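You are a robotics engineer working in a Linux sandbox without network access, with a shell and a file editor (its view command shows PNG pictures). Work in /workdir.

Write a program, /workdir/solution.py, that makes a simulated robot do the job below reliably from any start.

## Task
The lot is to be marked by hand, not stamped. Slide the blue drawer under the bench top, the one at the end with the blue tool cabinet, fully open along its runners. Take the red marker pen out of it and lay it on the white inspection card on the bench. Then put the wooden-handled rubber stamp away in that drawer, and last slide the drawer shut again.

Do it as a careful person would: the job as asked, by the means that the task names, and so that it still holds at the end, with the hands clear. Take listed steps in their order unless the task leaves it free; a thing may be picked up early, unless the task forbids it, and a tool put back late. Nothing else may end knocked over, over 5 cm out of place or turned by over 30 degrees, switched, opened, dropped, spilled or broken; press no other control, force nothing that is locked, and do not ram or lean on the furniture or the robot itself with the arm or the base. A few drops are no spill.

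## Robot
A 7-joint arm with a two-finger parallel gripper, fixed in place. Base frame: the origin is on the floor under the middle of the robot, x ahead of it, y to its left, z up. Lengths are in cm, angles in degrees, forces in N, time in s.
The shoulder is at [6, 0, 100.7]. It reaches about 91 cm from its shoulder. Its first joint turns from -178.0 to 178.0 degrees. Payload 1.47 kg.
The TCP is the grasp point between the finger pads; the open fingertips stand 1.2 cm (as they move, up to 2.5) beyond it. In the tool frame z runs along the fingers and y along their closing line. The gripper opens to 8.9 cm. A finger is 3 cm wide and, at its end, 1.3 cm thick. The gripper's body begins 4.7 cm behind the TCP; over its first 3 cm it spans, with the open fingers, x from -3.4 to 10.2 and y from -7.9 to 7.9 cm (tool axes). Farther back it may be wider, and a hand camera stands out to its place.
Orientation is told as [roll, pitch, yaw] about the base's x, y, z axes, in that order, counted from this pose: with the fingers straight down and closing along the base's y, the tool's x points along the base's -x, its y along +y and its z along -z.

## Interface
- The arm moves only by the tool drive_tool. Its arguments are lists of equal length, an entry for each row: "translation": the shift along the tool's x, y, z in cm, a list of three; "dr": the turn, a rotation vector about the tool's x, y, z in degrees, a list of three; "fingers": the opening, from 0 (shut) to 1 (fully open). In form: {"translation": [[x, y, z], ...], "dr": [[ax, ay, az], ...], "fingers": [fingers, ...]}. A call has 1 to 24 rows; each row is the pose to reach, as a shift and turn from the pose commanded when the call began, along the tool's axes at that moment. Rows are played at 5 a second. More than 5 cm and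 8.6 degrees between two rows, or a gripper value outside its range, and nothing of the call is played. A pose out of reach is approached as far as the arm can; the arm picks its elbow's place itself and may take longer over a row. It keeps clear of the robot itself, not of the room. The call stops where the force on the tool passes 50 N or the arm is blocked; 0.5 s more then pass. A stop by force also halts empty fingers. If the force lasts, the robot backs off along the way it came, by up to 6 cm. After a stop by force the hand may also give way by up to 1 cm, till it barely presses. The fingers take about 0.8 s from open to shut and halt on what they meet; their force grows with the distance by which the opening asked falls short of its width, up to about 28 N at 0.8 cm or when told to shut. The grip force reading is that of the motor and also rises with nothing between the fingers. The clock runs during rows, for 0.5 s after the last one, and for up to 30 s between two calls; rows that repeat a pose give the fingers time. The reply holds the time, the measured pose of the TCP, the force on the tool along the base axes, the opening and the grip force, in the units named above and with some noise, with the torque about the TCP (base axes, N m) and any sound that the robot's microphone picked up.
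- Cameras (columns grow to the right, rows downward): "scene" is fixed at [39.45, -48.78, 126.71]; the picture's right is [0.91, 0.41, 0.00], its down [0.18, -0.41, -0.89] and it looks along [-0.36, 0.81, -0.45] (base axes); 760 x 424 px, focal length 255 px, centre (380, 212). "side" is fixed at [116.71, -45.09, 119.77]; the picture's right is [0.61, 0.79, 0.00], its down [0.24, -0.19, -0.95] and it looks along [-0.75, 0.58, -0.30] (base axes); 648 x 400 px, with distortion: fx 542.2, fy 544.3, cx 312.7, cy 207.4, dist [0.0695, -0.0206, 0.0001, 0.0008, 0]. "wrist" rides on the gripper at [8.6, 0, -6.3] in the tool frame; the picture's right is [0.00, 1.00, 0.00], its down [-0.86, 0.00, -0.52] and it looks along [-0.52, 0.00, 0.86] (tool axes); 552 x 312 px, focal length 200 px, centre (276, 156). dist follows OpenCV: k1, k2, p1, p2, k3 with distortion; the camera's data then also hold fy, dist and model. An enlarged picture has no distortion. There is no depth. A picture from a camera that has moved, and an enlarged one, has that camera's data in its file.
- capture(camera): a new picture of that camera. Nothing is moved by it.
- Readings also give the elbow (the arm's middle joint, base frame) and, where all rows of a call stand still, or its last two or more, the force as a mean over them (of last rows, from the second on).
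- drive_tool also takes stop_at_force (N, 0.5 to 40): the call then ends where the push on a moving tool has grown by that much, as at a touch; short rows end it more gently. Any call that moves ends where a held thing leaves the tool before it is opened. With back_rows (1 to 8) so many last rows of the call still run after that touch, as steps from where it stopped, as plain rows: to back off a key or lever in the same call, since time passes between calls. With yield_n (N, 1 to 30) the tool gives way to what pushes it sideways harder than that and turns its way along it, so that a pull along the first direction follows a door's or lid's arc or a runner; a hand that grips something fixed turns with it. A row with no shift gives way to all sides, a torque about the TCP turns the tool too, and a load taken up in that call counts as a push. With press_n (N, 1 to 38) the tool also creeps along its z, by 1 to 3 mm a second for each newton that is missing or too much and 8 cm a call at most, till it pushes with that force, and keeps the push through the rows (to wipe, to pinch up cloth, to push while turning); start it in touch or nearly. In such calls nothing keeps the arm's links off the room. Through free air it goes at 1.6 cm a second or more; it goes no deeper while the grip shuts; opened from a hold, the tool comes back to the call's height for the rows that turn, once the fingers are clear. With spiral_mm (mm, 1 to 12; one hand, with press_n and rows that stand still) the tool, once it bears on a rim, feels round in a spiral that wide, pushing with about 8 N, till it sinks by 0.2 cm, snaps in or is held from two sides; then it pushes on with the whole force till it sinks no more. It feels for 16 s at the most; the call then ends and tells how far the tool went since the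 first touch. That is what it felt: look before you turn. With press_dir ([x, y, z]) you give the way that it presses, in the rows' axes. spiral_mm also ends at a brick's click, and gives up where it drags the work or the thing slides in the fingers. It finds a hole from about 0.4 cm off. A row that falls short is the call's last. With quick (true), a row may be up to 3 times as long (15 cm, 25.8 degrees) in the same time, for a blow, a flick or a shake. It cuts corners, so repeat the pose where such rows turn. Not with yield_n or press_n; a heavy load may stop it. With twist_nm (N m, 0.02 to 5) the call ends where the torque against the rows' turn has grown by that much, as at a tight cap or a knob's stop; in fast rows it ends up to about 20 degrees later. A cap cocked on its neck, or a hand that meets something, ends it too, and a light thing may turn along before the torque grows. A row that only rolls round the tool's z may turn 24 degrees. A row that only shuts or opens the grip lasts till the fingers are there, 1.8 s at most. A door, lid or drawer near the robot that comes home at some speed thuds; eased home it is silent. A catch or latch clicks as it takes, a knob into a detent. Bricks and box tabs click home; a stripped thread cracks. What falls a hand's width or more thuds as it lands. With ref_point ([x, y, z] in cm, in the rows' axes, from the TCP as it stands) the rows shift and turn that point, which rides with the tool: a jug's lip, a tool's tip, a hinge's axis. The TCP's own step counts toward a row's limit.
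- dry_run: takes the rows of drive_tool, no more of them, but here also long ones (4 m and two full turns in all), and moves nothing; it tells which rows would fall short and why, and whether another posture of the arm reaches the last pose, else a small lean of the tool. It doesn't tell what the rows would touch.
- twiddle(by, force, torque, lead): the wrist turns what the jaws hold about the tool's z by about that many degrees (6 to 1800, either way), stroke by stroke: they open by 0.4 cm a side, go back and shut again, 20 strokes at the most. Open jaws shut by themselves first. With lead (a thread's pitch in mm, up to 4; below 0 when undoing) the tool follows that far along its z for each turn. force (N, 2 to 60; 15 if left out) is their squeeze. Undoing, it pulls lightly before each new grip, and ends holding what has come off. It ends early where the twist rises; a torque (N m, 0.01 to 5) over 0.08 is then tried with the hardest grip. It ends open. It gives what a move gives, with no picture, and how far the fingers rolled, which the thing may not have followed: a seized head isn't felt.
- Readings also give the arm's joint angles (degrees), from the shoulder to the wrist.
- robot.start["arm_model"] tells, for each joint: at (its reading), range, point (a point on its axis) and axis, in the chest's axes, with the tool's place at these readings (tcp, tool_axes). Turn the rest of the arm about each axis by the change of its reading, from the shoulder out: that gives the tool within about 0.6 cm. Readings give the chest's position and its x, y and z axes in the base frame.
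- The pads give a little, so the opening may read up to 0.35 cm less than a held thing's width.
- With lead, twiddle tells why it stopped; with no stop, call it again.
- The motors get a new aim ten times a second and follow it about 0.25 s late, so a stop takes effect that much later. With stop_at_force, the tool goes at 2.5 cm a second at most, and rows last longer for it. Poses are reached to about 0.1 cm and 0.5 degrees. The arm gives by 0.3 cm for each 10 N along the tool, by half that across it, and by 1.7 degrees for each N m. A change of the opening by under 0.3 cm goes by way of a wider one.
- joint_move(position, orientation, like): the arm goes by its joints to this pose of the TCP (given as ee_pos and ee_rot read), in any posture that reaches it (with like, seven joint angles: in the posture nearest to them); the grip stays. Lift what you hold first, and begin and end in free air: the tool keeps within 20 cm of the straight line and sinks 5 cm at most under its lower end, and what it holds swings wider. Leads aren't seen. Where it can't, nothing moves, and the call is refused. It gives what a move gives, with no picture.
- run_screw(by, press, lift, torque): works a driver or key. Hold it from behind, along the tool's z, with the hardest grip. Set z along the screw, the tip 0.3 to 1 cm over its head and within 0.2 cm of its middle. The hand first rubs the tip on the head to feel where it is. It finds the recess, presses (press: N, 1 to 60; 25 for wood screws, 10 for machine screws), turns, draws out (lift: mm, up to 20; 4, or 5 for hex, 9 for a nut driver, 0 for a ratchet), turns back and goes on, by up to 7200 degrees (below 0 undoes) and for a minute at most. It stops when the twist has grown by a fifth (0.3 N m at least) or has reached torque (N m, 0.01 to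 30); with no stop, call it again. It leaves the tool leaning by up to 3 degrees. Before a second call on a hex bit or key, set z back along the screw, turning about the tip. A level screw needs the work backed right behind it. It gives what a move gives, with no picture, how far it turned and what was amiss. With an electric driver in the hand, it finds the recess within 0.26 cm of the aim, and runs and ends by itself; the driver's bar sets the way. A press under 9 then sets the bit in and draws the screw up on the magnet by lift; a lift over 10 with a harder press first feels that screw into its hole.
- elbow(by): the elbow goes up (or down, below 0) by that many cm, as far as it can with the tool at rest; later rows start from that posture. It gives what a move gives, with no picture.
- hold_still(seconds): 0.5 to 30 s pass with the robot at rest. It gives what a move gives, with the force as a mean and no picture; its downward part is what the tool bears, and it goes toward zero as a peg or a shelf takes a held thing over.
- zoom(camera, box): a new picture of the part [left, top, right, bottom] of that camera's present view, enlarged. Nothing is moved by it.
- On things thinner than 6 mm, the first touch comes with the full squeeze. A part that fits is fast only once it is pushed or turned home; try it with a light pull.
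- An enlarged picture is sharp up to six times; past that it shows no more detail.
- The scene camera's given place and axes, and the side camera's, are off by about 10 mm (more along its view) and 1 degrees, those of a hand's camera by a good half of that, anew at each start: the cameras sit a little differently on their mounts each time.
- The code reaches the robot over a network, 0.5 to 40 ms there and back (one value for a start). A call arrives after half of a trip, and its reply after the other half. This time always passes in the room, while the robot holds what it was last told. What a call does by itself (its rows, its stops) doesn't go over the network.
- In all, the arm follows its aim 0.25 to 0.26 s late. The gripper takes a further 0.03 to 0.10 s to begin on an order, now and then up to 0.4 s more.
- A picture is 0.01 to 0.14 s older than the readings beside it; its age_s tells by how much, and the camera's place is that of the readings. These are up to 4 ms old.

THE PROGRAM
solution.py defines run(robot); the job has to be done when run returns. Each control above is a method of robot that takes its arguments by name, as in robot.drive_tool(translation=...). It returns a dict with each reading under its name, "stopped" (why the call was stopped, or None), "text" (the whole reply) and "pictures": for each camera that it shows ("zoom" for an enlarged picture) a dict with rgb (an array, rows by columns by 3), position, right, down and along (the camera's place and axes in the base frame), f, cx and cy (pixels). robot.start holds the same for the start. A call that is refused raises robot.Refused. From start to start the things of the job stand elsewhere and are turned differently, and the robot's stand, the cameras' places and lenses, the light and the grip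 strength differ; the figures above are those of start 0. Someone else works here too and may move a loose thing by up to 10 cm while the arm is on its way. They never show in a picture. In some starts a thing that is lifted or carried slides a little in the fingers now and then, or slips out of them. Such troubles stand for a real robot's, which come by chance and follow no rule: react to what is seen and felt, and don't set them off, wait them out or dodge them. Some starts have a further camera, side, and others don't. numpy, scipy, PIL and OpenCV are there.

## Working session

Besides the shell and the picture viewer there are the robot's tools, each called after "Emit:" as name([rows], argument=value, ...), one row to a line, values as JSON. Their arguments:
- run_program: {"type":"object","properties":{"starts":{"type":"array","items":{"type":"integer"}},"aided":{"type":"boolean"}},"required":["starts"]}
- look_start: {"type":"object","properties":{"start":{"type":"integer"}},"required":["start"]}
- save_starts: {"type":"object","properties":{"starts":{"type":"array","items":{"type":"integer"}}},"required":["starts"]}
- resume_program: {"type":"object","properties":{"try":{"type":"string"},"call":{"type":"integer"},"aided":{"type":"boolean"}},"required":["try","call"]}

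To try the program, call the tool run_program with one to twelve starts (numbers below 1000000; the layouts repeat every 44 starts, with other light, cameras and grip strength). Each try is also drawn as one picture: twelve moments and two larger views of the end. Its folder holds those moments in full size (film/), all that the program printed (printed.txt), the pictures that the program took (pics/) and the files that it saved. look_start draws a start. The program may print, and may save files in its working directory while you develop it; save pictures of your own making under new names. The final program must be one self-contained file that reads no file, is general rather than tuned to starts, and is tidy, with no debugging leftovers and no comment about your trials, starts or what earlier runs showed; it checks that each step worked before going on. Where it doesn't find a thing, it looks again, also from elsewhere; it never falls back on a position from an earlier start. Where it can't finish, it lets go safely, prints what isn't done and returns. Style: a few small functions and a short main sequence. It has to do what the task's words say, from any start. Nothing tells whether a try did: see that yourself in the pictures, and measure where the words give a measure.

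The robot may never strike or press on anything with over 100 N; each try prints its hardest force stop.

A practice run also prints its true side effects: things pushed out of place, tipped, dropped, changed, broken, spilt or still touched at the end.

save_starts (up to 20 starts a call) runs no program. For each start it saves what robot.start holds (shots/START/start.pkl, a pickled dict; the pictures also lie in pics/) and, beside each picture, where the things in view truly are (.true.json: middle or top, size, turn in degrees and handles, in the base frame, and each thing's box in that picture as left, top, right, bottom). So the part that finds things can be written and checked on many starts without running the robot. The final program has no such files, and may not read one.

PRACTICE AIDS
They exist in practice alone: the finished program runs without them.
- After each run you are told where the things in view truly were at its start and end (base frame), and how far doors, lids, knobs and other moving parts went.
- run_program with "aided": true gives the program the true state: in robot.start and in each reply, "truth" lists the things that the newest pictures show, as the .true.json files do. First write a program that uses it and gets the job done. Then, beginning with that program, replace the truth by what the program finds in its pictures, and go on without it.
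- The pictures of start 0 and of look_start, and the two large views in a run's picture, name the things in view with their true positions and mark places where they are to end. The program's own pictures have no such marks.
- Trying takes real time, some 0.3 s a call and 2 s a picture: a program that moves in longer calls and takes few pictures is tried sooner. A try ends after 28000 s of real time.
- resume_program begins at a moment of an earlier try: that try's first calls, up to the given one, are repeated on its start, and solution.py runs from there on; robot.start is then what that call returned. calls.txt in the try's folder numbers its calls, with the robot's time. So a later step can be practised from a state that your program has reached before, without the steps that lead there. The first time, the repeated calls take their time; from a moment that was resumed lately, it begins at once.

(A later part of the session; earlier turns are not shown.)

```bash
cd /workdir && sed -n 420,800p main.py
```

```text
        """For each pixel the level at which it looks: the bench top, the inside of the drawer, or 0."""
        pixels = np.indices(picture["rgb"].shape[:2])[::-1].transpose(1, 2, 0)
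        top = ground(picture, pixels, BENCH_Z)
        into = self.over(FLOOR_Z, ground(picture, pixels, 80.5)) & (self.local(top)[..., 1] < EDGE_Y)
        return np.where(self.over(BENCH_Z, top), BENCH_Z, np.where(into, FLOOR_Z, 0))

    def distance(self, points, besides=None):
        """Distance from the bench, its surroundings, the drawer and, with a margin, the job's things on the bench top."""
        wall = WALL_Y - self.out
        solids = [((-150, EDGE_Y, 80.5), (42, 80, BENCH_Z)), ((-150, 52, 80), (42, 80, 110)), ((45, -5, 0), (130, 80, 100)),
                  ((-150, 25, 80), (-65, 80, 102)), ((-24, wall - 2.75, 65), (24, wall - 0.65, 80.5)),
                  ((-23, wall - 2, 65), (23, wall, 79)), ((-23, wall, 65), (23, 50, FLOOR_Z)),
                  ((-26, wall, 65), (-WALL_X, 50, 79)), ((WALL_X, wall, 65), (26, 50, 79))]
        nearest = box_distance(self.local(points), solids)
        for thing in self.things:
            if thing is not besides and thing.shape and thing.level == BENCH_Z:
                nearest = np.minimum(nearest, 0.8 * thing.distance(points) - 0.6)
        return nearest

    def room(self, level, points, besides):
        """Level distance of the points from whatever else lies on that level."""
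        others = self.clutter[level][besides.distance(self.clutter[level]) > 0.3]
        return spatial.cKDTree(others[:, :2]).query(points[..., :2])[0]


def bench_inward(pictures):
    """The level direction into the bench, square to its edges and grain, and how clearly it stands out."""
    ends, lengths = [], []
    for picture in pictures:
        lines = cv2.createLineSegmentDetector().detect(cv2.cvtColor(picture["rgb"], cv2.COLOR_RGB2GRAY))[0]
        lines = np.zeros((0, 2, 2)) if lines is None else lines.reshape(-1, 2, 2)
        ends.append(ground(picture, lines, BENCH_Z))
        lengths.append(np.linalg.norm(lines[:, 1] - lines[:, 0], axis=1))
    ends, lengths = np.concatenate(ends), np.concatenate(lengths)
    angles, middles = bearing(ends[:, 1] - ends[:, 0]), ends.mean(1) - SHOULDER
    tried = np.arange(0, 180, 0.05)
    votes = np.exp(-((angles - tried[:, None] + 90) % 180 - 90) ** 2 / 2) * lengths ** 1.5 * (np.linalg.norm(middles, axis=1) < 130)
    totals = votes.sum(1)
    best = totals.argmax()
    inward = heading(tried[best] + 90)
    rival = totals[np.abs((tried - tried[best] + 90) % 180 - 90) > 10].max()
    return inward * (1 if votes[best] @ middles @ inward > 0 else -1), totals[best] / (rival + 1)


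def find_handles(picture, inward):
    """The middles of short bright bars on a blue front with the wooden top above them."""
    ahead = Bench(picture["position"], inward)
    grid, blue = ahead.grid((-90, 8), (90, 100), HANDLE_Z, 0.2), blueness(picture)

    def strip(x, y, z, length):
        return cv2.blur(np.nan_to_num(sample(picture, blue, grid + ahead.frame[:3, :3] @ [x, y, z])), (length * 5, 1))

    front = np.min([strip(-5, 3, 1.5, 8), strip(5, 3, 1.5, 8), strip(-14, 0, 0, 4), strip(14, 0, 0, 4), strip(0, 0, -2, 16)], 0)
    others = np.max([strip(-6, 0, 0, 6), strip(0, 0, 0, 6), strip(6, 0, 0, 6), strip(0, EDGE_Y, 8.5, 40)], 0)
    score = np.where(front > 0.1, front - others, 0)
    return grid[(score == ndimage.maximum_filter(score, 75)) & (score > 0.05)]


def grain_marks(picture, bench):
    """Marks in the wood of the bench top: their places, pixels and descriptions."""
    grid = bench.grid((-70, 3), (38, 42), BENCH_Z, 0.15)
    flat = sample(picture, picture["rgb"].mean(2), grid)
    marks, looks = cv2.SIFT_create(1500, contrastThreshold=0.005).detectAndCompute(
        np.uint8(np.nan_to_num(flat)), cv2.erode(np.uint8(np.isfinite(flat)), np.ones((9, 9))))
    places = grid[0, 0] + 0.15 * np.reshape([mark.pt for mark in marks], (-1, 2)) @ [bench.right, bench.inward]
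    return places, project(picture, places), looks


def mount_error(pictures, bench):
    """The shift and turn of the hand camera that makes the bench top agree in all pictures, and its uncertainty."""
    marked = [(picture, *grain_marks(picture, bench)) for picture in pictures]
    pairs = []
    for (one, places, pixels, looks), (other, places2, pixels2, looks2) in itertools.combinations(marked, 2):
        if min(len(places), len(places2)) > 10:
            found = cv2.BFMatcher().knnMatch(looks, looks2, 2, mask=np.uint8(spatial.distance.cdist(places, places2) < 4))
            same = np.array([(match[0].queryIdx, match[0].trainIdx) for match in found
                             if len(match) == 2 and match[0].distance < min(250, 0.7 * match[1].distance)])
            if len(same) > 10:
                pairs.append((one, other, pixels[same[:, 0]], pixels2[same[:, 1]]))

    def misses(error):
        return np.concatenate([error / 20] + [(ground(corrected(one, error), pixels, BENCH_Z)
                                               - ground(corrected(other, error), pixels2, BENCH_Z))[:, :2].ravel()
                                              for one, other, pixels, pixels2 in pairs])

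    error = np.zeros(6)
    for scale in (1, 0.3, 0.1):
        result = optimize.least_squares(misses, error, loss="cauchy", f_scale=scale)
        error = result.x
    return error, 0.1 * np.sqrt(np.linalg.inv(result.jac.T @ result.jac).diagonal()[:3].max())


# ---------------------------------------------------------------- the loose things

def rings(*profile):
    """Points on level circles, each given by its radius and height."""
    return np.array([radius * heading(angle) + height * UP for radius, height in profile for angle in range(0, 360, 30)])


def ridges(begin, end):
    """Points along the upper half of a lying rod as thick as the marker."""
    return np.array([(x, y, z) for x in np.linspace(begin, end, 7) for y, z in ((-0.65, 1.2), (0, 1.65), (0.65, 1.2))])


def outline(length, width, height):
    return box_edges((-length / 2, -width / 2, height), (length / 2, width / 2, height), 1.0)


@dataclass(eq=False)
class Shape:
    """One way in which a thing rests, in a frame on its support."""
    size: tuple
    marks: list             # (colour, weight, points that show that colour); the first is searched for
    detail: float = 9       # pixels to the centimetre that it takes to see the marks
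    grip_width: float = 0
    grip_height: float = 0
    opening: float = 0
    grip_places: tuple = (0,)
    grip_yaws: tuple = (0, 180)
    grip_rolls: tuple = (0,)

    @property
    def box(self):
        return np.multiply(self.size, (-0.5, -0.5, 0)), np.multiply(self.size, (0.5, 0.5, 1))

    @property
    def corners(self):
        return dots(*zip(*self.box))


@dataclass(eq=False)
class Thing:
    """A loose thing: its possible shapes, the likeliest first, and how it was last seen."""
    name: str
    shapes: list
    levels: tuple = (BENCH_Z, FLOOR_Z)
    shape: Shape = None
    frame: np.ndarray = None
    failed_grips: tuple = ()

    @property
    def place(self):
        return self.frame[:3, 3]

    @property
    def level(self):
        return BENCH_Z if self.place[2] > 80 else FLOOR_Z

    def distance(self, points):
        return box_distance((points - self.place) @ self.frame[:3, :3], [self.shape.box])


CARD = Shape((12.7, 7.6, 0.2), [("paper", 0.3, dots((-4, -2, 0, 2, 4), (-2, 0, 2), [0.1])),
                                ("paper", 0.7, outline(12.2, 7.1, 0.1)), ("paper", -0.7, outline(13.5, 8.4, 0.1))])
MARKER = Shape((13.5, 2.0, 1.8), [("red", 0.55, ridges(2.3, 6.4)), ("red", 0.2, ridges(-6.5, -6.2)),
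                                  ("red", -0.4, outline(7, 3.4, 1.2) + 4.4 * X), ("white", 0.35, ridges(-5.6, 1.6)),
                                  ("white", -0.12, dots(np.arange(-5, 2), (-1.4, 1.4), [0.9]))],
               grip_width=1.85, grip_height=0.9, opening=3.0, grip_places=(-4, -2, 0, 2, 4), grip_rolls=(-10, -5, 0, 5, 10))
KNOB = rings((0.45, 3.0), (0.8, 4.8), (1.25, 6.4), (0.6, 7.4))
BLOCK, BAND = np.r_[outline(5.4, 2.2, 1.7), outline(3.6, 1.0, 1.7)], rings((1.43, 7.1), (1.5, 6.9))
STAMP = Shape((6.2, 3.2, 7.8), [("stamp", 0.35, KNOB), ("stamp", 0.35, BLOCK), ("purple", 0.6, BAND),
                                ("purple", -0.5, rings((0.8, 7.6))), ("stamp", -0.7, rings((4.4, 1), (2.4, 6.4)))],
              detail=20, grip_width=3.1, grip_height=6.2, opening=5.8, grip_yaws=tuple(range(0, 360, 20)))
TOPPLED = pose((-3.9, 0, 1.55), turn(UP, 90) @ turn(X, 90))
FALLEN_STAMP = Shape((7.8, 6.2, 3.1), [("stamp", 0.35, apply(TOPPLED, KNOB)), ("stamp", 0.35, apply(TOPPLED, BLOCK - 0.4 * UP)),
                                       ("purple", 0.6, apply(TOPPLED, BAND)), ("stamp", -0.35, outline(10, 8.5, 1)),
                                       ("stamp", -0.35, dots((-0.5, 1, 2.5, 4), (-2.2, 2.2), [1.5]))],
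                     detail=20, grip_width=6.0, grip_height=1.55, opening=8.4, grip_places=(-2.6,))


def silhouettes(picture, bodies):
    """The pixels that these convex bodies may cover."""
    mask = np.zeros(picture["rgb"].shape[:2], np.uint8)
    for corners in bodies:
        if len(corners):
            cv2.fillConvexPoly(mask, cv2.convexHull(np.int32(np.clip(project(picture, corners), -5000, 5000).round())), 1)
    return cv2.dilate(mask, np.ones((5, 5))) > 0


def hidden(picture, arm):
    """The pixels that the hand and what it holds may cover."""
    half, tip = max(0, arm.gap) / 2, finger_reach(arm.gap)
    finger = np.r_[dots((-1.6, 1.6), (half - 0.1, half + 0.9), [tip + 0.1]), dots([1.6], [half + 1.5], [tip - 1.3]),
                   dots((-1.6, 1.6), (half - 0.1, half + 2), [-2.6])]
    parts = finger, finger * [1, -1, 1], dots([1.6], (-half - 3.5, half + 3.5), (-2.6, -5)), arm.load
    return silhouettes(picture, [apply(arm.tool, part) for part in parts])


def colour_maps(picture, arm):
    """How well each pixel matches the things' colours, judged against the bench top; not a number where unknown."""
    bench, shade = arm.bench, np.log(cv2.GaussianBlur(np.float32(picture["rgb"]), (0, 0), 0.6) + 6)
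    covered = hidden(picture, arm)
    levels = np.where(covered, 0, bench.level_seen(picture))
    if bench.wood is None:
        bench.wood = np.median(shade[levels == BENCH_Z], 0)
    red, green, blue = (shade - bench.wood).transpose(2, 0, 1)
    unusual = np.dstack([shade.min(2), red - green, green - blue])
    for level in np.unique(levels):
        unusual[levels == level] -= np.median(unusual[levels == level], 0)
    span = min(255, int(8 * picture["f"] / max(10, picture["position"][2] - 80)) * 2 + 1)
    grain = np.where((levels == BENCH_Z) & (np.abs(red - green) < 0.15), red - green, 0)
    orange = red - green - (cv2.medianBlur(np.uint8(grain * 800 + 128), span) - 128.0) / 800
    purple = ramp(1.5 * red - 2.5 * green + blue, 0.15, 0.35) * ramp(blue - green, 0.0, 0.15) * ramp(red - green, 0.4, 0.28)
    maps = {"red": ramp(red - green, 0.25, 0.6) * ramp(green - blue, 0.2, 0.0),
            "white": ramp(unusual[..., 0], 0.1, 0.6),
            "paper": ramp(blue - red, 0.2, 0.42) * ramp(red, -0.3, 0.0) * ramp(blue - red, 1.0, 0.8),
            "stamp": np.maximum(purple, ramp(orange, 0.01, 0.08) * ramp(orange, 0.4, 0.28) * ramp(green - blue, 0.55, 0.4)),
            "clutter": (np.abs(unusual) > [0.7, 0.16, 0.22]).any(2), "level": levels}
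    maps = {colour: np.where(levels > 0, values, np.nan) for colour, values in maps.items()}
    return dict(maps, purple=np.where(covered, np.nan, purple))


def note_clutter(picture, maps, bench, things):
    """Renews, for the parts in sight, the points where something other than these things lies."""
    other = maps["clutter"] * ~silhouettes(picture, [apply(thing.frame, thing.shape.corners) for thing in things])
    for level, known in bench.clutter.items():
        grid = bench.grid(*bench.extent(level), level + 0.5, 0.3)
        if grid.size:
            new, old = (np.abs(sample(picture, maps["level"], points) - level) < 0.1 for points in (grid, known))
            bench.clutter[level] = np.r_[known[~old], grid[new & (sample(picture, other, grid) > 0.5)]]


def fit(picture, maps, shape, spots):
    """How well (about 0 to 1) the shape matches the picture somewhere on these spots, and in which frame."""
    def frames(trials):
        result = np.tile(np.eye(4), (len(trials), 1, 1))
        result[:, :3, :3] = Rotation.from_rotvec(trials[:, 3:] * UP, degrees=True).as_matrix()
        result[:, :3, 3] = trials[:, :3] - result[:, :3, :3] @ key
        return result

    def scores(trials):
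        placed = frames(trials)
        return sum(weight * np.nan_to_num(sample(picture, maps[colour], apply(placed, points)), nan=0.3).mean(1)
                   for colour, weight, points in shape.marks)

    colour, _, points = shape.marks[0]
    key = points.mean(0) * [1, 1, 0]
    match = np.nan_to_num(sample(picture, maps[colour], spots[:, None] + points - key)).mean(1)
    trials = np.array([[*spot, yaw] for spot in spots[np.argsort(-match)[:min(400, (match > 0.15).sum())]]
                       for yaw in range(0, 360, 15)])
    if not len(trials):
        return 0, None
    dice = np.random.default_rng(0)
    for spread in (1, 1, 0.7, 0.5, 0.3, 0.2, 0.1):
        kept = trials[np.argsort(-scores(trials))[:30]]
        trials = np.r_[kept, kept.repeat(20, 0) + spread * dice.normal(size=(20 * len(kept), 4)) * [0.5, 0.5, 0, 6]]
    final = scores(trials)
    return final.max(), frames(trials)[final.argmax()]


def well_seen(picture, shape, frames):
    """Whether the shape, in these frames, is seen from steeply enough above and lies within the picture."""
    corners = apply(frames, 0.8 * shape.corners)
    pixels = project(picture, corners)
    steep = unit(picture["position"] - corners)[..., 2].mean(-1) > 0.5
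    return steep & ((pixels > 0) & (pixels < picture["rgb"].shape[1::-1])).all((-1, -2))


def best_match(picture, maps, bench, thing):
    """The score, shape and frame of the thing's best match on the bench top or in the drawer."""
    best = (0, None, None)
    for level in thing.levels:
        grid = bench.grid(*bench.extent(level), level, 1.0).reshape(-1, 3)
        grid = grid[~(np.abs(sample(picture, maps["level"], grid) - level) > 1)] if len(grid) else grid
        grid = grid[unit(picture["position"] - grid)[:, 2] > 0.45]
        for rank, shape in enumerate(thing.shapes) if len(grid) else ():
            score, frame = fit(picture, maps, shape, grid)
            if score - 0.1 * rank > best[0] and bench.over(level, frame[:3, 3]) and well_seen(picture, shape, frame):
                best = (score - 0.1 * rank, shape, frame)
    return best


def convincing(thing, shape, frame):
    """The score that a match needs: less where the thing last was, more far from there."""
    if thing.shape is None:
        return 0.55
    distance = np.linalg.norm(frame[:3, 3] - thing.place)
    return 0.45 if distance < 1 and shape is thing.shape else 0.55 if distance < 13 else 0.62


def look(arm, *things):
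    """Takes a picture from where the hand is; tells which of the things it shows, and notes their places."""
    picture, seen = arm.photo(), set()
    maps = colour_maps(picture, arm)
    for thing in things:
        score, shape, frame = best_match(picture, maps, arm.bench, thing)
        zoom = shape.detail * np.linalg.norm(frame[:3, 3] - picture["position"]) / picture["f"] if score > 0.28 else 0
        if zoom > 1.5:
            detail = arm.close_up(picture, frame[:3, 3] + shape.size[2] / 2 * UP, min(zoom, 5))
            score, shape, frame = best_match(detail, colour_maps(detail, arm), arm.bench, thing)
        if shape and score > convincing(thing, shape, frame):
            thing.shape, thing.frame = shape, frame
            seen.add(thing)
    note_clutter(picture, maps, arm.bench, seen)
    return seen


def locate(arm, *things):
    """Looks for the things from here, where they last were, into the drawer and over the bench, till all are seen."""
    bench = arm.bench
    drawer = [((0, -21, 108), (0, -25, FLOOR_Z)), ((-6, -14, 102), (-4, -12, FLOOR_Z)), ((8, -24, 102), (4, -29, FLOOR_Z))]
    top = [((x, y - 18, 122), (x, y, BENCH_Z)) for x, y in ((-10, 20), (-32, 20), (12, 22), (-25, 36), (-10, 8), (5, 36))]
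    views = [(bench.point(*eye), bench.point(*target)) for eye, target in (drawer if bench.out > 20 else []) + top]
    missing = set(things) - look(arm, *things)
    last = [(thing.place * [1, 1, 0] + 116 * UP - 6 * bench.inward, thing.place) for thing in missing if thing.shape]
    for wide, (eye, target) in itertools.product((bench.right, bench.inward), last + views):
        if missing and arm.view(eye, target, wide):
            missing -= look(arm, *missing)
    if missing:
        raise Trouble(f"I cannot find the {missing.pop().name}")


# ---------------------------------------------------------------- finding the bench and its drawer

def bench_direction(arm, pictures):
    """Looks down around the robot till the bench's edges stand out."""
    for azimuth in (bearing(arm.tool[:3, 3] - SHOULDER), 90, 0, 45, -45, -90):
        inward, clarity = bench_inward(pictures)
        if clarity > 4:
            return inward
        if arm.view(SHOULDER + 42 * heading(azimuth) + 22 * UP, SHOULDER + 58 * heading(azimuth) - 15 * UP, heading(azimuth + 90)):
            pictures.append(arm.photo())
    return bench_inward(pictures)[0]


def beside_cabinet(bench, pictures):
    """Whether the pictures show the blue cabinet just past this drawer's end of the bench."""
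    beyond = bench.grid((52, 20), (66, 44), BENCH_Z, 2)
    blue = np.concatenate([sample(picture, blueness(picture), beyond) for picture in pictures])
    return (blue > 0.1).sum() > 5 + (blue <= 0.1).sum()


def find_bench(arm):
    """Finds the drawer at the cabinet's end from beside the robot; returns the pictures taken on the way."""
    pictures = [arm.photo()]
    inward = bench_direction(arm, pictures)
    right = np.cross(inward, UP)
    for aim, side in itertools.product((0, 35, -35), (36, -36)):
        eye = SHOULDER + side * right + 6 * UP
        if abs(bearing(side * right)) < 100 and arm.view(eye, eye + 50 * inward + aim * right - 32 * UP, right):
            pictures.append(arm.photo())
            for handle in sorted(find_handles(pictures[-1], inward), key=lambda place: -place @ right):
                bench = Bench(handle, inward)
                if not beside_cabinet(bench, pictures) and arm.view(bench.point(10, -5, 124), bench.point(20, 22, BENCH_Z), right):
                    pictures.append(arm.photo())
                if beside_cabinet(bench, pictures):
                    arm.bench = bench
                    return pictures
    raise Trouble("I cannot find the drawer")


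def calibrate(arm, pictures):
    """Takes pictures of the bench top from different sides till the hand camera's mount is known."""
    bench = arm.bench
    for count, (x, y, z, spin) in enumerate(((-30, 8, 118, 60), (-12, 0, 122, 0), (-25, 14, 112, -60), (-5, 10, 115, 90), (-35, 0, 120, 0))):
        if arm.view(bench.point(x, y, z), bench.point(x, 20, BENCH_Z), turn(UP, spin) @ bench.right):
            pictures.append(arm.photo())
        error, doubt = mount_error(pictures, bench) if count else (None, np.inf)
        if doubt < 0.03:
            break
    if doubt > 0.15:
        raise Trouble("I cannot calibrate the hand camera")
    arm.mount_error = error
    bench.set_frame(bench.point(0, 0, 0), bench_inward([corrected(picture, error) for picture in pictures])[0])


def bar_middle(picture, bench, near):
    """The middle of the patch that the handle's bar covers on the blue front."""
    x, y, _ = bench.local(near)
    grid = bench.grid((x - 14, y - 1.5), (x + 14, y + 1.5), HANDLE_Z, 0.1)
    blue = np.nan_to_num(sample(picture, blueness(picture), grid))
    bar = ramp(blue, *np.percentile(blue, 75) * np.array([0.8, 0.5]))
    row = ndimage.center_of_mass(bar[:, 80:200].sum(1))[0]
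    column = ndimage.center_of_mass(bar[round(row):round(row) + 3].sum(0))[0]
    return grid[0, 0] + 0.1 * (column * bench.right + row * bench.inward)


def sight_handle(arm):
    """The middle of the shut drawer's handle, seen from close by; None if it does not show there."""
    bench = arm.bench
    for eye in ((0, -18, 99), (-8, -22, 104), (8, -16, 101), (-16, -26, 102)):
```

```bash
cd /workdir && sed -n 800,1200p main.py; cat harness.py; cat lg.sh; cat ed.py
```

```text
    for eye in ((0, -18, 99), (-8, -22, 104), (8, -16, 101), (-16, -26, 102)):
        if arm.view(bench.point(*eye), bench.point(0, 0, HANDLE_Z), bench.right):
            picture = arm.photo()
            for handle in find_handles(picture, bench.inward):
                if np.linalg.norm(handle - bench.point(0, 0, HANDLE_Z)) < 8:
                    return bar_middle(picture, bench, handle)
    return None


# ---------------------------------------------------------------- sliding the drawer

def handle_grasp(arm, goal):
    """A grasp on the handle that lasts as far toward the goal as possible: its pose, posture and reach."""
    bench = arm.bench
    options = list(itertools.product((0, 180), (35, 42, 50, 58, 66), range(-45, 46, 15), (-5, 0, 5)))
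    grasps = bench.frame @ np.array([backed(pose((along, -bench.out, HANDLE_Z), turn(X, tilt) @ hand_axes(side, swing)), 1.2)
                                     for side, tilt, swing, along in options])
    awkward = np.array([(swing / 60) ** 2 + (along / 12) ** 2 + (tilt - 58) ** 2 / 2000 for _, tilt, swing, along in options])
    free = arm.clearance(grasps, BAR_OPENING)
    costs = np.where(free > 0.1, awkward + np.maximum(0, 0.8 - free), np.inf)
    for share in (1, 0.75, 0.5, 0.25):
        reach = bench.out + share * (goal - bench.out)
        ends = shifted(grasps, (bench.out - reach) * bench.inward)
        _, index, joints = arm.model.choose(np.stack([backed(grasps, 7), grasps, ends, backed(ends, 6)], 1), costs)
        if joints is not None:
            return grasps[index], joints, reach
    raise Trouble("the drawer's handle is out of reach")


def slide_drawer(arm, goal):
    """Slides the drawer by its handle till it is felt to meet the stop at that end of its runners."""
    bench = arm.bench
    way = bench.inward * (1 if goal < bench.out else -1)
    for _ in range(6):
        grasp, joints, reach = handle_grasp(arm, goal)
        arm.fingers(BAR_OPENING)
        if not arm.travel(joints):
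            continue
        arm.line(grasp, 2, stop_at_force=6)
        arm.fingers(0, yield_n=3)
        at_stop = False
        if abs(arm.gap - BAR_WIDTH) < 0.45:
            begin = arm.tool
            arm.line(shifted(begin, max(0, abs(reach - bench.out) - 1.6) * way), 2, yield_n=5)
            at_stop = reach == goal and not arm.line(shifted(arm.tool, 3.5 * way), 0.08, stop_at_force=10) and arm.gap > 0.7
            bench.out -= (arm.tool - begin)[:3, 3] @ bench.inward
        arm.fingers(BAR_OPENING)
        arm.line(backed(arm.tool, 6))
        if at_stop and abs(bench.out - goal) < 1.5:
            bench.out = goal
            return
    raise Trouble("the drawer does not slide to its stop")


def open_drawer(arm):
    handle = sight_handle(arm)
    if handle is None:
        raise Trouble("I cannot see the drawer's handle")
    arm.bench.set_frame(handle, arm.bench.inward)
    slide_drawer(arm, RUNNER_LENGTH)


def shut_drawer(arm):
    for _ in range(3):
        slide_drawer(arm, 0)
        handle = sight_handle(arm)
        if handle is None:
            raise Trouble("I cannot see whether the drawer is shut")
        arm.bench.out = -arm.bench.local(handle)[1]
        if arm.bench.out < 0.7:
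            return
    raise Trouble("the drawer does not stay shut")


# ---------------------------------------------------------------- planning a pick and a place

def grasps_on(shape):
    """Tool poses that grip the shape, in its frame, and how awkward each is."""
    grasps, costs = [], []
    tips = np.r_[fingertips(shape.grip_width), fingertips(shape.opening)]
    for yaw, pitch, lean, place in itertools.product(shape.grip_yaws, (-25, -12, 0, 12, 25, 38, 48, 58),
                                                     shape.grip_rolls, shape.grip_places):
        grasp = backed(pose((place, 0, shape.grip_height), hand_axes(yaw, pitch, lean)), 1.0)
        grasps.append(shifted(grasp, max(0, -apply(grasp, tips)[:, 2].min()) * pad_upward(grasp) / pad_upward(grasp)[2]))
        costs.append((pitch / 55) ** 2 + 1.2 * (lean / 10) ** 2 + abs(pitch * lean) / 200 + (place / 6) ** 2)
    return np.array(grasps), np.array(costs)


def tight(clearance):
    return np.where(clearance > 0.2, np.maximum(0, 1 - clearance / 1.5) + 0.3 * np.maximum(0, 1 - clearance / 4), np.inf)


def stretch(tools):
    distance = np.linalg.norm(backed(tools, 24.7)[..., :3, 3] - SHOULDER, axis=-1)
    return np.where(distance < 72, ramp(distance, 66, 72) ** 2, np.inf)


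def way_in(tools):
    """The poses above the bench's height, hovering and in place, by which the hand comes to a grip."""
    hover = withdrawn(tools, 10)
    return np.stack([at_least(hover, BENCH_Z + 7), hover, tools], -3)


def crowding(bench, thing, points):
    """The cost of coming near the other things that lie beside this one with any of the low points."""
    room = np.where(points[..., 2] < thing.level + 2.5, bench.room(thing.level, points, thing), 9).min(-1)
    return 8 * ramp(room, 0.6, 0.15) + ramp(room, 1.5, 0.5)


def pick_costs(arm, thing, picks, leeway=0.0):
    """How close the hand comes to the walls and the other things when it grips in these poses."""
    opening, path = thing.shape.opening, way_in(picks)
    poses = np.concatenate([path, np.stack([withdrawn(picks, 4), shifted(picks, 4 * UP), shifted(picks, 9 * UP)], 1)], 1)
    walls = tight(arm.clearance(poses, opening, thing).min(1) + leeway)
    fingers = np.concatenate([fingertips(opening) - back * UP for back in (0, 1, 2, 3)])
    tried = sum(2 * ramp(apart(picks, failed), 5, 1) for failed in thing.failed_grips)
    return walls + crowding(arm.bench, thing, apply(picks, fingers)) + stretch(picks) + tried


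def carry_paths(bench, start, ends, grasps, heights):
    """Tool paths that lift a thing, carry it over the bench and the drawer only, set it down and leave it."""
    lifted, above = at_least(np.broadcast_to(start, ends.shape), heights[:, None]), at_least(ends, heights[:, None])
    a, b = bench.local(lifted[:, :3, 3]), bench.local(above[:, :3, 3])
    via, crossing = between(lifted, above, 0.5), (a[:, 1] - 3) * (b[:, 1] - 3) < 0
    edge = a[crossing] + (b - a)[crossing] * (3 - a[crossing, 1:2]) / (b - a)[crossing, 1:2]
    via[crossing, :3, 3] = apply(bench.frame, np.clip(edge, [-14, -99, 0], [14, 99, 200]))
    tools = np.stack([lifted, via, above, ends], 1) @ grasps[:, None]
    return np.concatenate([tools, withdrawn(tools[:, -1:], 8)], 1)


def carry_costs(arm, thing, grasps, paths):
    """How close the hand and the thing come to anything on these paths."""
    shares = (0.0, 0.25, 0.5, 0.75)
    tools = np.stack([between(paths[:, leg], paths[:, leg + 1], share) for leg in range(4) for share in shares], 1)
    body = apply(tools[:, :13] @ np.linalg.inv(grasps)[:, None], outline(*thing.shape.size[:2], 1.8))
    return tight(np.minimum(arm.clearance(tools, thing.shape.opening, thing).min(1),
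                            arm.bench.distance(body, thing).min((1, 2))))


def plan_move(arm, thing, goals, held=None):
    """The best grasp, carrying path and first posture that take the thing to one of the goals; None if there is none."""
    ends, end_costs = goals
    if held is None:
        start, (grasps, costs) = thing.frame, grasps_on(thing.shape)
        costs = costs + pick_costs(arm, thing, start @ grasps)
    else:
        start, grasps, costs = arm.tool @ np.linalg.inv(held), held[None], np.zeros(1)
    spin = np.linalg.norm(spin_between(start, ends), axis=1)
    way = np.linalg.norm(ends[:, :2, 3] - start[:2, 3], axis=1)
    guesses = (costs[:, None] + end_costs + spin / 250 + way / 100 + 0.6 * ramp(way + spin / 6, 0, 3)
               + stretch(ends @ grasps[:, None]))[..., None] + [0, 0.4]
    order, best = np.argsort(guesses, None)[:np.isfinite(guesses).sum()], (np.inf, None)
    for batch in np.split(order, range(250, len(order), 250))[:12] if len(order) else ():
        if best[0] < guesses.flat[batch[0]] + 0.8:
            break
        which, end, high = np.unravel_index(batch, guesses.shape)
        paths = carry_paths(arm.bench, start, ends[end], grasps[which], BENCH_Z + 4.5 + 6 * high)
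        lead = way_in(start @ grasps[which]) if held is None else np.broadcast_to(arm.tool, paths[:, :1].shape)
        total, index, joints = arm.model.choose(np.concatenate([lead, paths], 1),
                                                guesses.flat[batch] + carry_costs(arm, thing, grasps[which], paths),
                                                None if held is None else arm.joints)
        if total < best[0]:
            best = (total, (grasps[which[index]], paths[index], joints))
    return best[1]


def spots(places, costs, yaws):
    """Goal frames at these places in each of the yaws, with their costs."""
    frames = np.array([pose(place, turn(UP, yaw)) for place in places for yaw in yaws]).reshape(-1, 4, 4)
    return frames, np.repeat(costs, len(yaws))


def bench_spots(bench, thing):
    """Free places on the bench top, in easy reach, where the thing can be put down and gripped afresh."""
    places = bench.grid((-36, 11), (24, 26), BENCH_Z, 6).reshape(-1, 3)
    costs = np.abs(np.linalg.norm(places - SHOULDER, axis=1) - 58) / 25 + 3 * ramp(bench.room(BENCH_Z, places, thing), 9, 4)
    best = np.argsort(costs)[:8]
    frames, costs = spots(places[best], costs[best], range(0, 360, 30))
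    sideways = np.cross(frames[:, :3, 0], unit((frames[:, :3, 3] - SHOULDER) * [1, 1, 0]))[:, 2]
    return frames, costs + 3.5 + sideways ** 2


def card_spots(card):
    """The middle of the card, best along its length."""
    yaws = np.arange(0, 360, 15)
    frames, _ = spots([card.place + 0.1 * UP], [0], yaws + bearing(card.frame[:3, 0]))
    return frames, 0.7 * np.sin(np.radians(yaws)) ** 2


def drawer_spots(bench, thing):
    """Places on the drawer's floor, best where there is most room."""
    (left, front), (right, back) = bench.extent(FLOOR_Z)
    places = bench.grid((left + 6, front + 6), (right - 5, back - 6), FLOOR_Z, 2.5).reshape(-1, 3)
    return spots(places, 3 * ramp(bench.room(FLOOR_Z, places, thing), 6, 2) ** 2, range(0, 360, 30))


# ---------------------------------------------------------------- picking and placing

def pick_up(arm, thing, grasp, joints):
    """Comes over the thing, looks again and grips it; returns the grasp that it has, or None."""
    shape, frame, planned = thing.shape, thing.frame, thing.frame @ grasp
    arm.fingers(shape.opening)
    if not (arm.travel(joints) and arm.line(withdrawn(planned, 10))):
        return None
    if look(arm, thing) and thing.shape is shape:
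        pick = shifted(planned, thing.place - frame[:3, 3]) if shape is STAMP else thing.frame @ grasp
        if apart(planned, pick) < 2.5 and np.isfinite(pick_costs(arm, thing, pick[None], leeway=0.25)[0]):
            arm.line(withdrawn(pick, 10))
            arm.line(withdrawn(pick, -0.15), 0.5, stop_at_force=3)
            if arm.tool[2, 3] < pick[2, 3] + 0.7:
                arm.fingers(0)
                if -0.5 < arm.gap - shape.grip_width < 0.45:
                    return np.linalg.inv(thing.frame) @ pick
                arm.fingers(shape.opening)
            thing.failed_grips += (pick,)
            thing.shapes.append(thing.shapes.pop(thing.shapes.index(shape)))
            arm.line(withdrawn(arm.tool, 10), 2)
    arm.line(at_least(arm.tool, BENCH_Z + 7))
    return None


def carry(arm, thing, path):
    """Moves the thing along the path; tells whether it is still in the fingers."""
    for goal in path:
        for _ in range(3):
            if apart(arm.tool, goal) > 0.3 and arm.gap > thing.shape.grip_width / 2:
                arm.line(goal, 2.5)
        if arm.gap < thing.shape.grip_width / 2:
            return False
        if apart(arm.tool, goal) > 2.5:
            raise Trouble(f"the way with the {thing.name} is blocked")
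    return True


def let_go(arm, opening):
    arm.fingers(opening)
    arm.load = np.zeros((0, 3))
    arm.line(withdrawn(arm.tool, 8), 2)
    arm.line(at_least(arm.tool, BENCH_Z + 9))


def put_down(arm, thing, grasp, goals, others):
    """Carries the thing over its goal, looks whether that still holds, and lowers it till it touches."""
    arm.load = apply(np.linalg.inv(grasp), thing.shape.corners)
    for attempt in range(5):
        plan = plan_move(arm, thing, goals(), grasp)
        if plan is None:
            raise Trouble(f"there is no way to put the {thing.name} down")
        path = plan[1]
        if attempt and (apart(arm.tool, path[2]) < 2.5 or attempt == 4):
            if carry(arm, thing, [path[2], shifted(path[3], 2.5 * UP)]):
                arm.line(shifted(path[3], -0.8 * UP), 0.4, stop_at_force=3)
                thing.frame = path[3] @ np.linalg.inv(grasp)
            break
        if not carry(arm, thing, path[:3]):
            break
        look(arm, *others)
    let_go(arm, thing.shape.opening)


def roll_wanted(arm, marker):
    """The sideways shift that is worth making to give the fingers room beside the marker; it may be none."""
    grasps, costs = grasps_on(MARKER)
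    grasps, costs = grasps[costs < 2.5], costs[costs < 2.5]

    def difficulty(shift):
        frame = shifted(marker.frame, shift * marker.frame[:3, 1])
        body = apply(frame, outline(13.5, 1.7, 0.9))
        bumps = crowding(arm.bench, marker, body) + 9 * (arm.bench.distance(body, marker).min() < 0.3) if shift else 0
        return min(9, (costs + pick_costs(arm, marker, frame @ grasps)).min()), bumps

    best, worth = 0, difficulty(0)[0] - 1.2
    for sign in (1, -1) if worth > 0.5 else ():
        shifts = sign * np.arange(0.3, 4, 0.3)
        grips, bumps = np.transpose([difficulty(shift) for shift in shifts])
        totals = ndimage.uniform_filter1d(grips + np.maximum.accumulate(bumps) / 2, 3) + 0.2 * np.abs(shifts)
        if totals.min() < worth:
            best, worth = shifts[totals.argmin()], totals.min()
    return best


def roll_aside(arm, marker, shift):
    """Rolls the marker sideways under the shut fingertips, by this much or as far as they reach."""
    along, way = marker.frame[:3, 0], np.sign(shift) * marker.frame[:3, 1]
    paths, costs = [], []
    for side, lean, place, lead in itertools.product((0, 180), (0, 4, 8, 12), (-5, -3, 0, 3), np.arange(-0.8, 1.3, 0.25)):
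        tip, stroke = turn(np.cross(UP, way), lean), min(abs(shift), lead + 1.2)
        contact = marker.place + 0.87 * UP + place * along + tip @ (0.87 * UP - lead * way)
        touch = backed(pose(contact, tip @ hand_axes(bearing(way) + side)), finger_reach(0))
        paths.append([*way_in(touch), shifted(touch, stroke * (way + tip @ way))])
        costs.append(2 * (abs(shift) - stroke) + (lean / 10) ** 2 + place / 10 + 0.3 * abs(lead - stroke / 2))
    paths = np.array(paths)
    _, index, joints = arm.model.choose(paths, costs + tight(arm.clearance(paths, 0, marker).min(1)))
    if joints is None:
        return False
    arm.fingers(0)
    touch, end = paths[index, 2:]
    if arm.travel(joints) and arm.line(withdrawn(touch, 8)):
        before = marker.frame
        if look(arm, marker) and apart(before, marker.frame) < 1.5:
            error = (marker.place - before[:3, 3]) @ way * way
            arm.line(withdrawn(shifted(touch, error), -0.4), 0.4, stop_at_force=2)
            if abs(arm.tool[2, 3] - touch[2, 3]) < 0.6:
                arm.fingers(0, press_n=4)
                arm.line(shifted(arm.tool, (end - touch)[:3, 3]), 0.25)
                arm.line(shifted(arm.tool, 0.6 * UP), 0.1)
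            arm.line(withdrawn(arm.tool, 8), 1.5)
        arm.line(at_least(arm.tool, BENCH_Z + 9))
    return True


def bring(arm, thing, goals, is_there, others):
    """Picks and places the thing, if need be by way of the bench top, till it is seen to lie where it belongs."""
    def all_goals():
        return tuple(np.concatenate(part) for part in zip(goals(), bench_spots(arm.bench, thing)))

    for attempt in range(14):
        locate(arm, thing)
        if is_there():
            return
        shift = roll_wanted(arm, thing) if thing.shape is MARKER and attempt % 7 < 6 else 0
        if shift and roll_aside(arm, thing, shift):
            continue
        plan = plan_move(arm, thing, all_goals())
        if plan is None:
            raise Trouble(f"the {thing.name} is out of reach")
        grasp = pick_up(arm, thing, plan[0], plan[2])
        if grasp is not None:
            put_down(arm, thing, grasp, all_goals, others)
    raise Trouble(f"the {thing.name} does not stay in its place")


def lies_on(arm, marker, card):
    """Whether the marker, as last seen, lies well within the card."""
    if marker.level != BENCH_Z:
        return False
    locate(arm, card)
    return (np.abs((marker.place - card.place) @ card.frame[:3, :2]) < (3.0, 2.0)).all()


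def give_up(arm):
    """Sets down whatever the hand holds, opens it and lifts it clear."""
    if len(arm.load):
        arm.line(at_least(shifted(arm.tool, -30 * UP), FLOOR_Z), 0.5, stop_at_force=3)
    if arm.opening == 0:
        let_go(arm, min(FULL_GAP, arm.gap + 1.5))


def run(robot):
    arm = Arm(robot)
    card, marker, stamp = Thing("card", [CARD], (BENCH_Z,)), Thing("marker", [MARKER]), Thing("stamp", [STAMP, FALLEN_STAMP])
    to_do = ["open the drawer", "lay the marker on the card", "put the stamp in the drawer", "shut the drawer"]
    try:
        calibrate(arm, find_bench(arm))
        arm.bench.things = [marker, stamp]
        locate(arm, card, stamp)
        open_drawer(arm)
        to_do.pop(0)
        bring(arm, marker, lambda: card_spots(card), lambda: lies_on(arm, marker, card), [card, stamp])
        to_do.pop(0)
        bring(arm, stamp, lambda: drawer_spots(arm.bench, stamp), lambda: stamp.level == FLOOR_Z, [])
        to_do.pop(0)
        shut_drawer(arm)
        print("The job is done.")
    except (Trouble, robot.Refused) as reason:
        give_up(arm)
        print(f"Stopped because {reason}. Not done: {', '.join(to_do)}.")


# ================= dev harness (not part of the final program)
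import pickle, time, traceback
np.set_printoptions(precision=2, suppress=True, linewidth=200)
_T = {}; _L = []; _S = {}
_NAME = {"card": "inspection card", "marker": "marker pen", "stamp": "rubber stamp"}
def _log(*a):
    with open('log.txt', 'a') as f: print('%5.0f' % _S['arm'].reading['clock'], *a, file=f)
class _Robot:
    def __init__(s, r): s._r = r; s.start = r.start; s.Refused = r.Refused
    def __getattr__(s, n):
        def call(**k):
            try: r = getattr(s._r, n)(**k)
            except s.Refused as e:
                _log('  REFUSED', n, str(e)[:150]); raise
            for t in r.get('truth', []):
                o = _T.get(t['name']); a = _S.get('arm')
                if o and a and a.bench and 'centre' in t and not len(a.load) and t['name'] != 'right bench drawer' and a.bench.out == _S.get(t['name']):
                    d = np.subtract(t['centre'], o['centre'])
                    if np.linalg.norm(d) > 0.25 and (np.linalg.norm(d) < 12 or t['name'] not in ('marker pen', 'rubber stamp')): _log('  MOVED', t['name'], (d @ a.bench.frame[:3, :3]).round(1), t.get('tilt'))
                _T[t['name']] = t
                if a and a.bench: _S[t['name']] = a.bench.out
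            if n == 'drive_tool' and k['fingers'][0] == 0 and (_S.get('f', 0) > 0 or 'press_n' in k or _S.get('p')): _log('  shut gap', r['finger_gap'], r['ft_force'], 'z %.2f' % r['ee_pos'][2])
            if n == 'drive_tool': _S['f'] = k['fingers'][0]; _S['p'] = 'press_n' in k
            if r.get('stopped'): _log('  stop', n, {a: b for a, b in k.items() if a not in ('translation', 'dr', 'fingers', 'like')}, str(r['stopped'])[:110], r.get('ft_force'), r.get('finger_gap'))
            ex = [l for l in r.get('text', '').split('\n') if any(w in l.lower() for w in ('sound', 'thud', 'short', 'heard'))]
            if ex and n in ('drive_tool', 'joint_move'): _log('  text', ' / '.join(ex)[:200])
            return r
        return call
_init = Arm.__init__
def _i(s, r): _S['arm'] = s; _init(s, r)
Arm.__init__ = _i
def _loc(p): return _S['arm'].bench.local(p).round(1)
def _ori(t):
    z = t[:3, 2]; return 'tilt %.0f' % np.degrees(np.arccos(min(1, -z[2])))
_bm = best_match
def best_match(picture, maps, bench, thing):
    r = _bm(picture, maps, bench, thing); t = _T.get(_NAME[thing.name]); a = _S['arm']
    e = '' if t is None or r[2] is None else 'err %s %.0f tilt %s' % (((r[2][:3, 3] - t['centre']) @ bench.frame[:3, :2]).round(2), (bearing(r[2][:3, 0]) - t['yaw'] + 90) % 180 - 90, t['tilt'])
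    _log('  see#%d' % len(_L), thing.name, 'f%.0f' % picture['f'], '%.2f' % r[0], 'FALLEN' if r[1] is FALLEN_STAMP else '', '' if r[2] is None else '%s yaw %.0f' % (_loc(r[2][:3, 3]), bearing(r[2][:3, 0] @ bench.frame[:3, :3])), e)
    _L.append(dict(picture=picture, name=thing.name, score=r[0], frame=r[2], tool=a.tool, gap=a.gap, load=a.load, out=bench.out, bench=bench.frame, wood=bench.wood, truth=t, clutter=dict(bench.clutter)))
    return r
def _wrap(name, show):
    f = globals()[name]
    def g(*a, **k):
        t0 = time.process_time(); r = f(*a, **k); _log(name, show(r, *a, **k), '(%.0fs)' % (time.process_time() - t0)); return r
    globals()[name] = g
def _hd(r, arm):
    t = _T.get('right bench drawer'); return r if r is None or t is None else 'err %s dir %.2f' % ((r - t['handles'][0]) @ arm.bench.frame[:3, :3], (bearing(arm.bench.inward) + 22.5) % 45 - 22.5)
_wrap('sight_handle', _hd)
_bar = bar_middle
def bar_middle(p, b, n):
    _H.append((p, b.frame, n, _T.get('right bench drawer'))); pickle.dump(_H, open('handles.pkl', 'wb')); return _bar(p, b, n)
_H = []
_wrap('mount_error', lambda r, p, b: '%s doubt %.3f n%d' % (r[0], r[1], len(p)))
_wrap('bench_direction', lambda r, a, p: '%.1f n%d' % (bearing(r), len(p)))
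_wrap('find_bench', lambda r, a: 'n%d shoulder %s' % (len(r), _loc(SHOULDER)))
_wrap('handle_grasp', lambda r, a, g: 'out %.1f reach %.1f %s j %s' % (a.bench.out, r[2], _ori(r[0]), r[1].round()))
_wrap('slide_drawer', lambda r, a, g: 'done')
_wrap('plan_move', lambda r, a, t, g, h=None: None if r is None else '%s %s grasp %s %s -> %s carry z %.0f' % (t.name, 'held' if h is not None else '', r[0][:3, 3].round(1), _ori(r[0]), _loc((r[1][3] @ np.linalg.inv(r[0]))[:3, 3]), (r[1][1] @ np.linalg.inv(r[0]))[2, 3]))
_wrap('pick_up', lambda r, a, *k: '%s gap %.2f' % (r is not None, a.gap))
_wrap('carry', lambda r, a, *k: '%s gap %.2f at %s' % (r, a.gap, _loc(a.tool[:3, 3])))
_wrap('roll_aside', lambda r, a, m, s: '%s %.1f' % (r, s))
_wrap('roll_wanted', lambda r, *k: '%.1f' % r)
_wrap('give_up', lambda r, *k: '')
_run = run
def run(robot):
    try: _run(_Robot(robot))
    except Exception: _log(traceback.format_exc()); print(traceback.format_exc()[-300:])
    finally: pickle.dump(_L, open('looks.pkl', 'wb'))
#!/bin/bash
# lg.sh RUN [from-pattern] : compact log
sed 's/stopped in row/row/; s/: the force on the tool changed by as much as was asked; the commanded pose now lies on the ro*//; s/stop drive_tool {.stop_at_force.: \([0-9]*\)}/touch\1/; s/ (\([0-9]*\)s)$//' runs/$1/log.txt | sed -n "/${2:-bench_direction}/,\$p" | cut -c1-150
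def sub(old,new,f='main.py'):
    s=open(f).read(); assert s.count(old)==1,(s.count(old),old[:60]); open(f,'w').write(s.replace(old,new))
def block(a,b,new,f='main.py'):
    s=open(f).read(); assert s.count(a)==1,(s.count(a),a); i=s.index(a); j=s.index(b,i+1); open(f,'w').write(s[:i]+new+s[j:])
```

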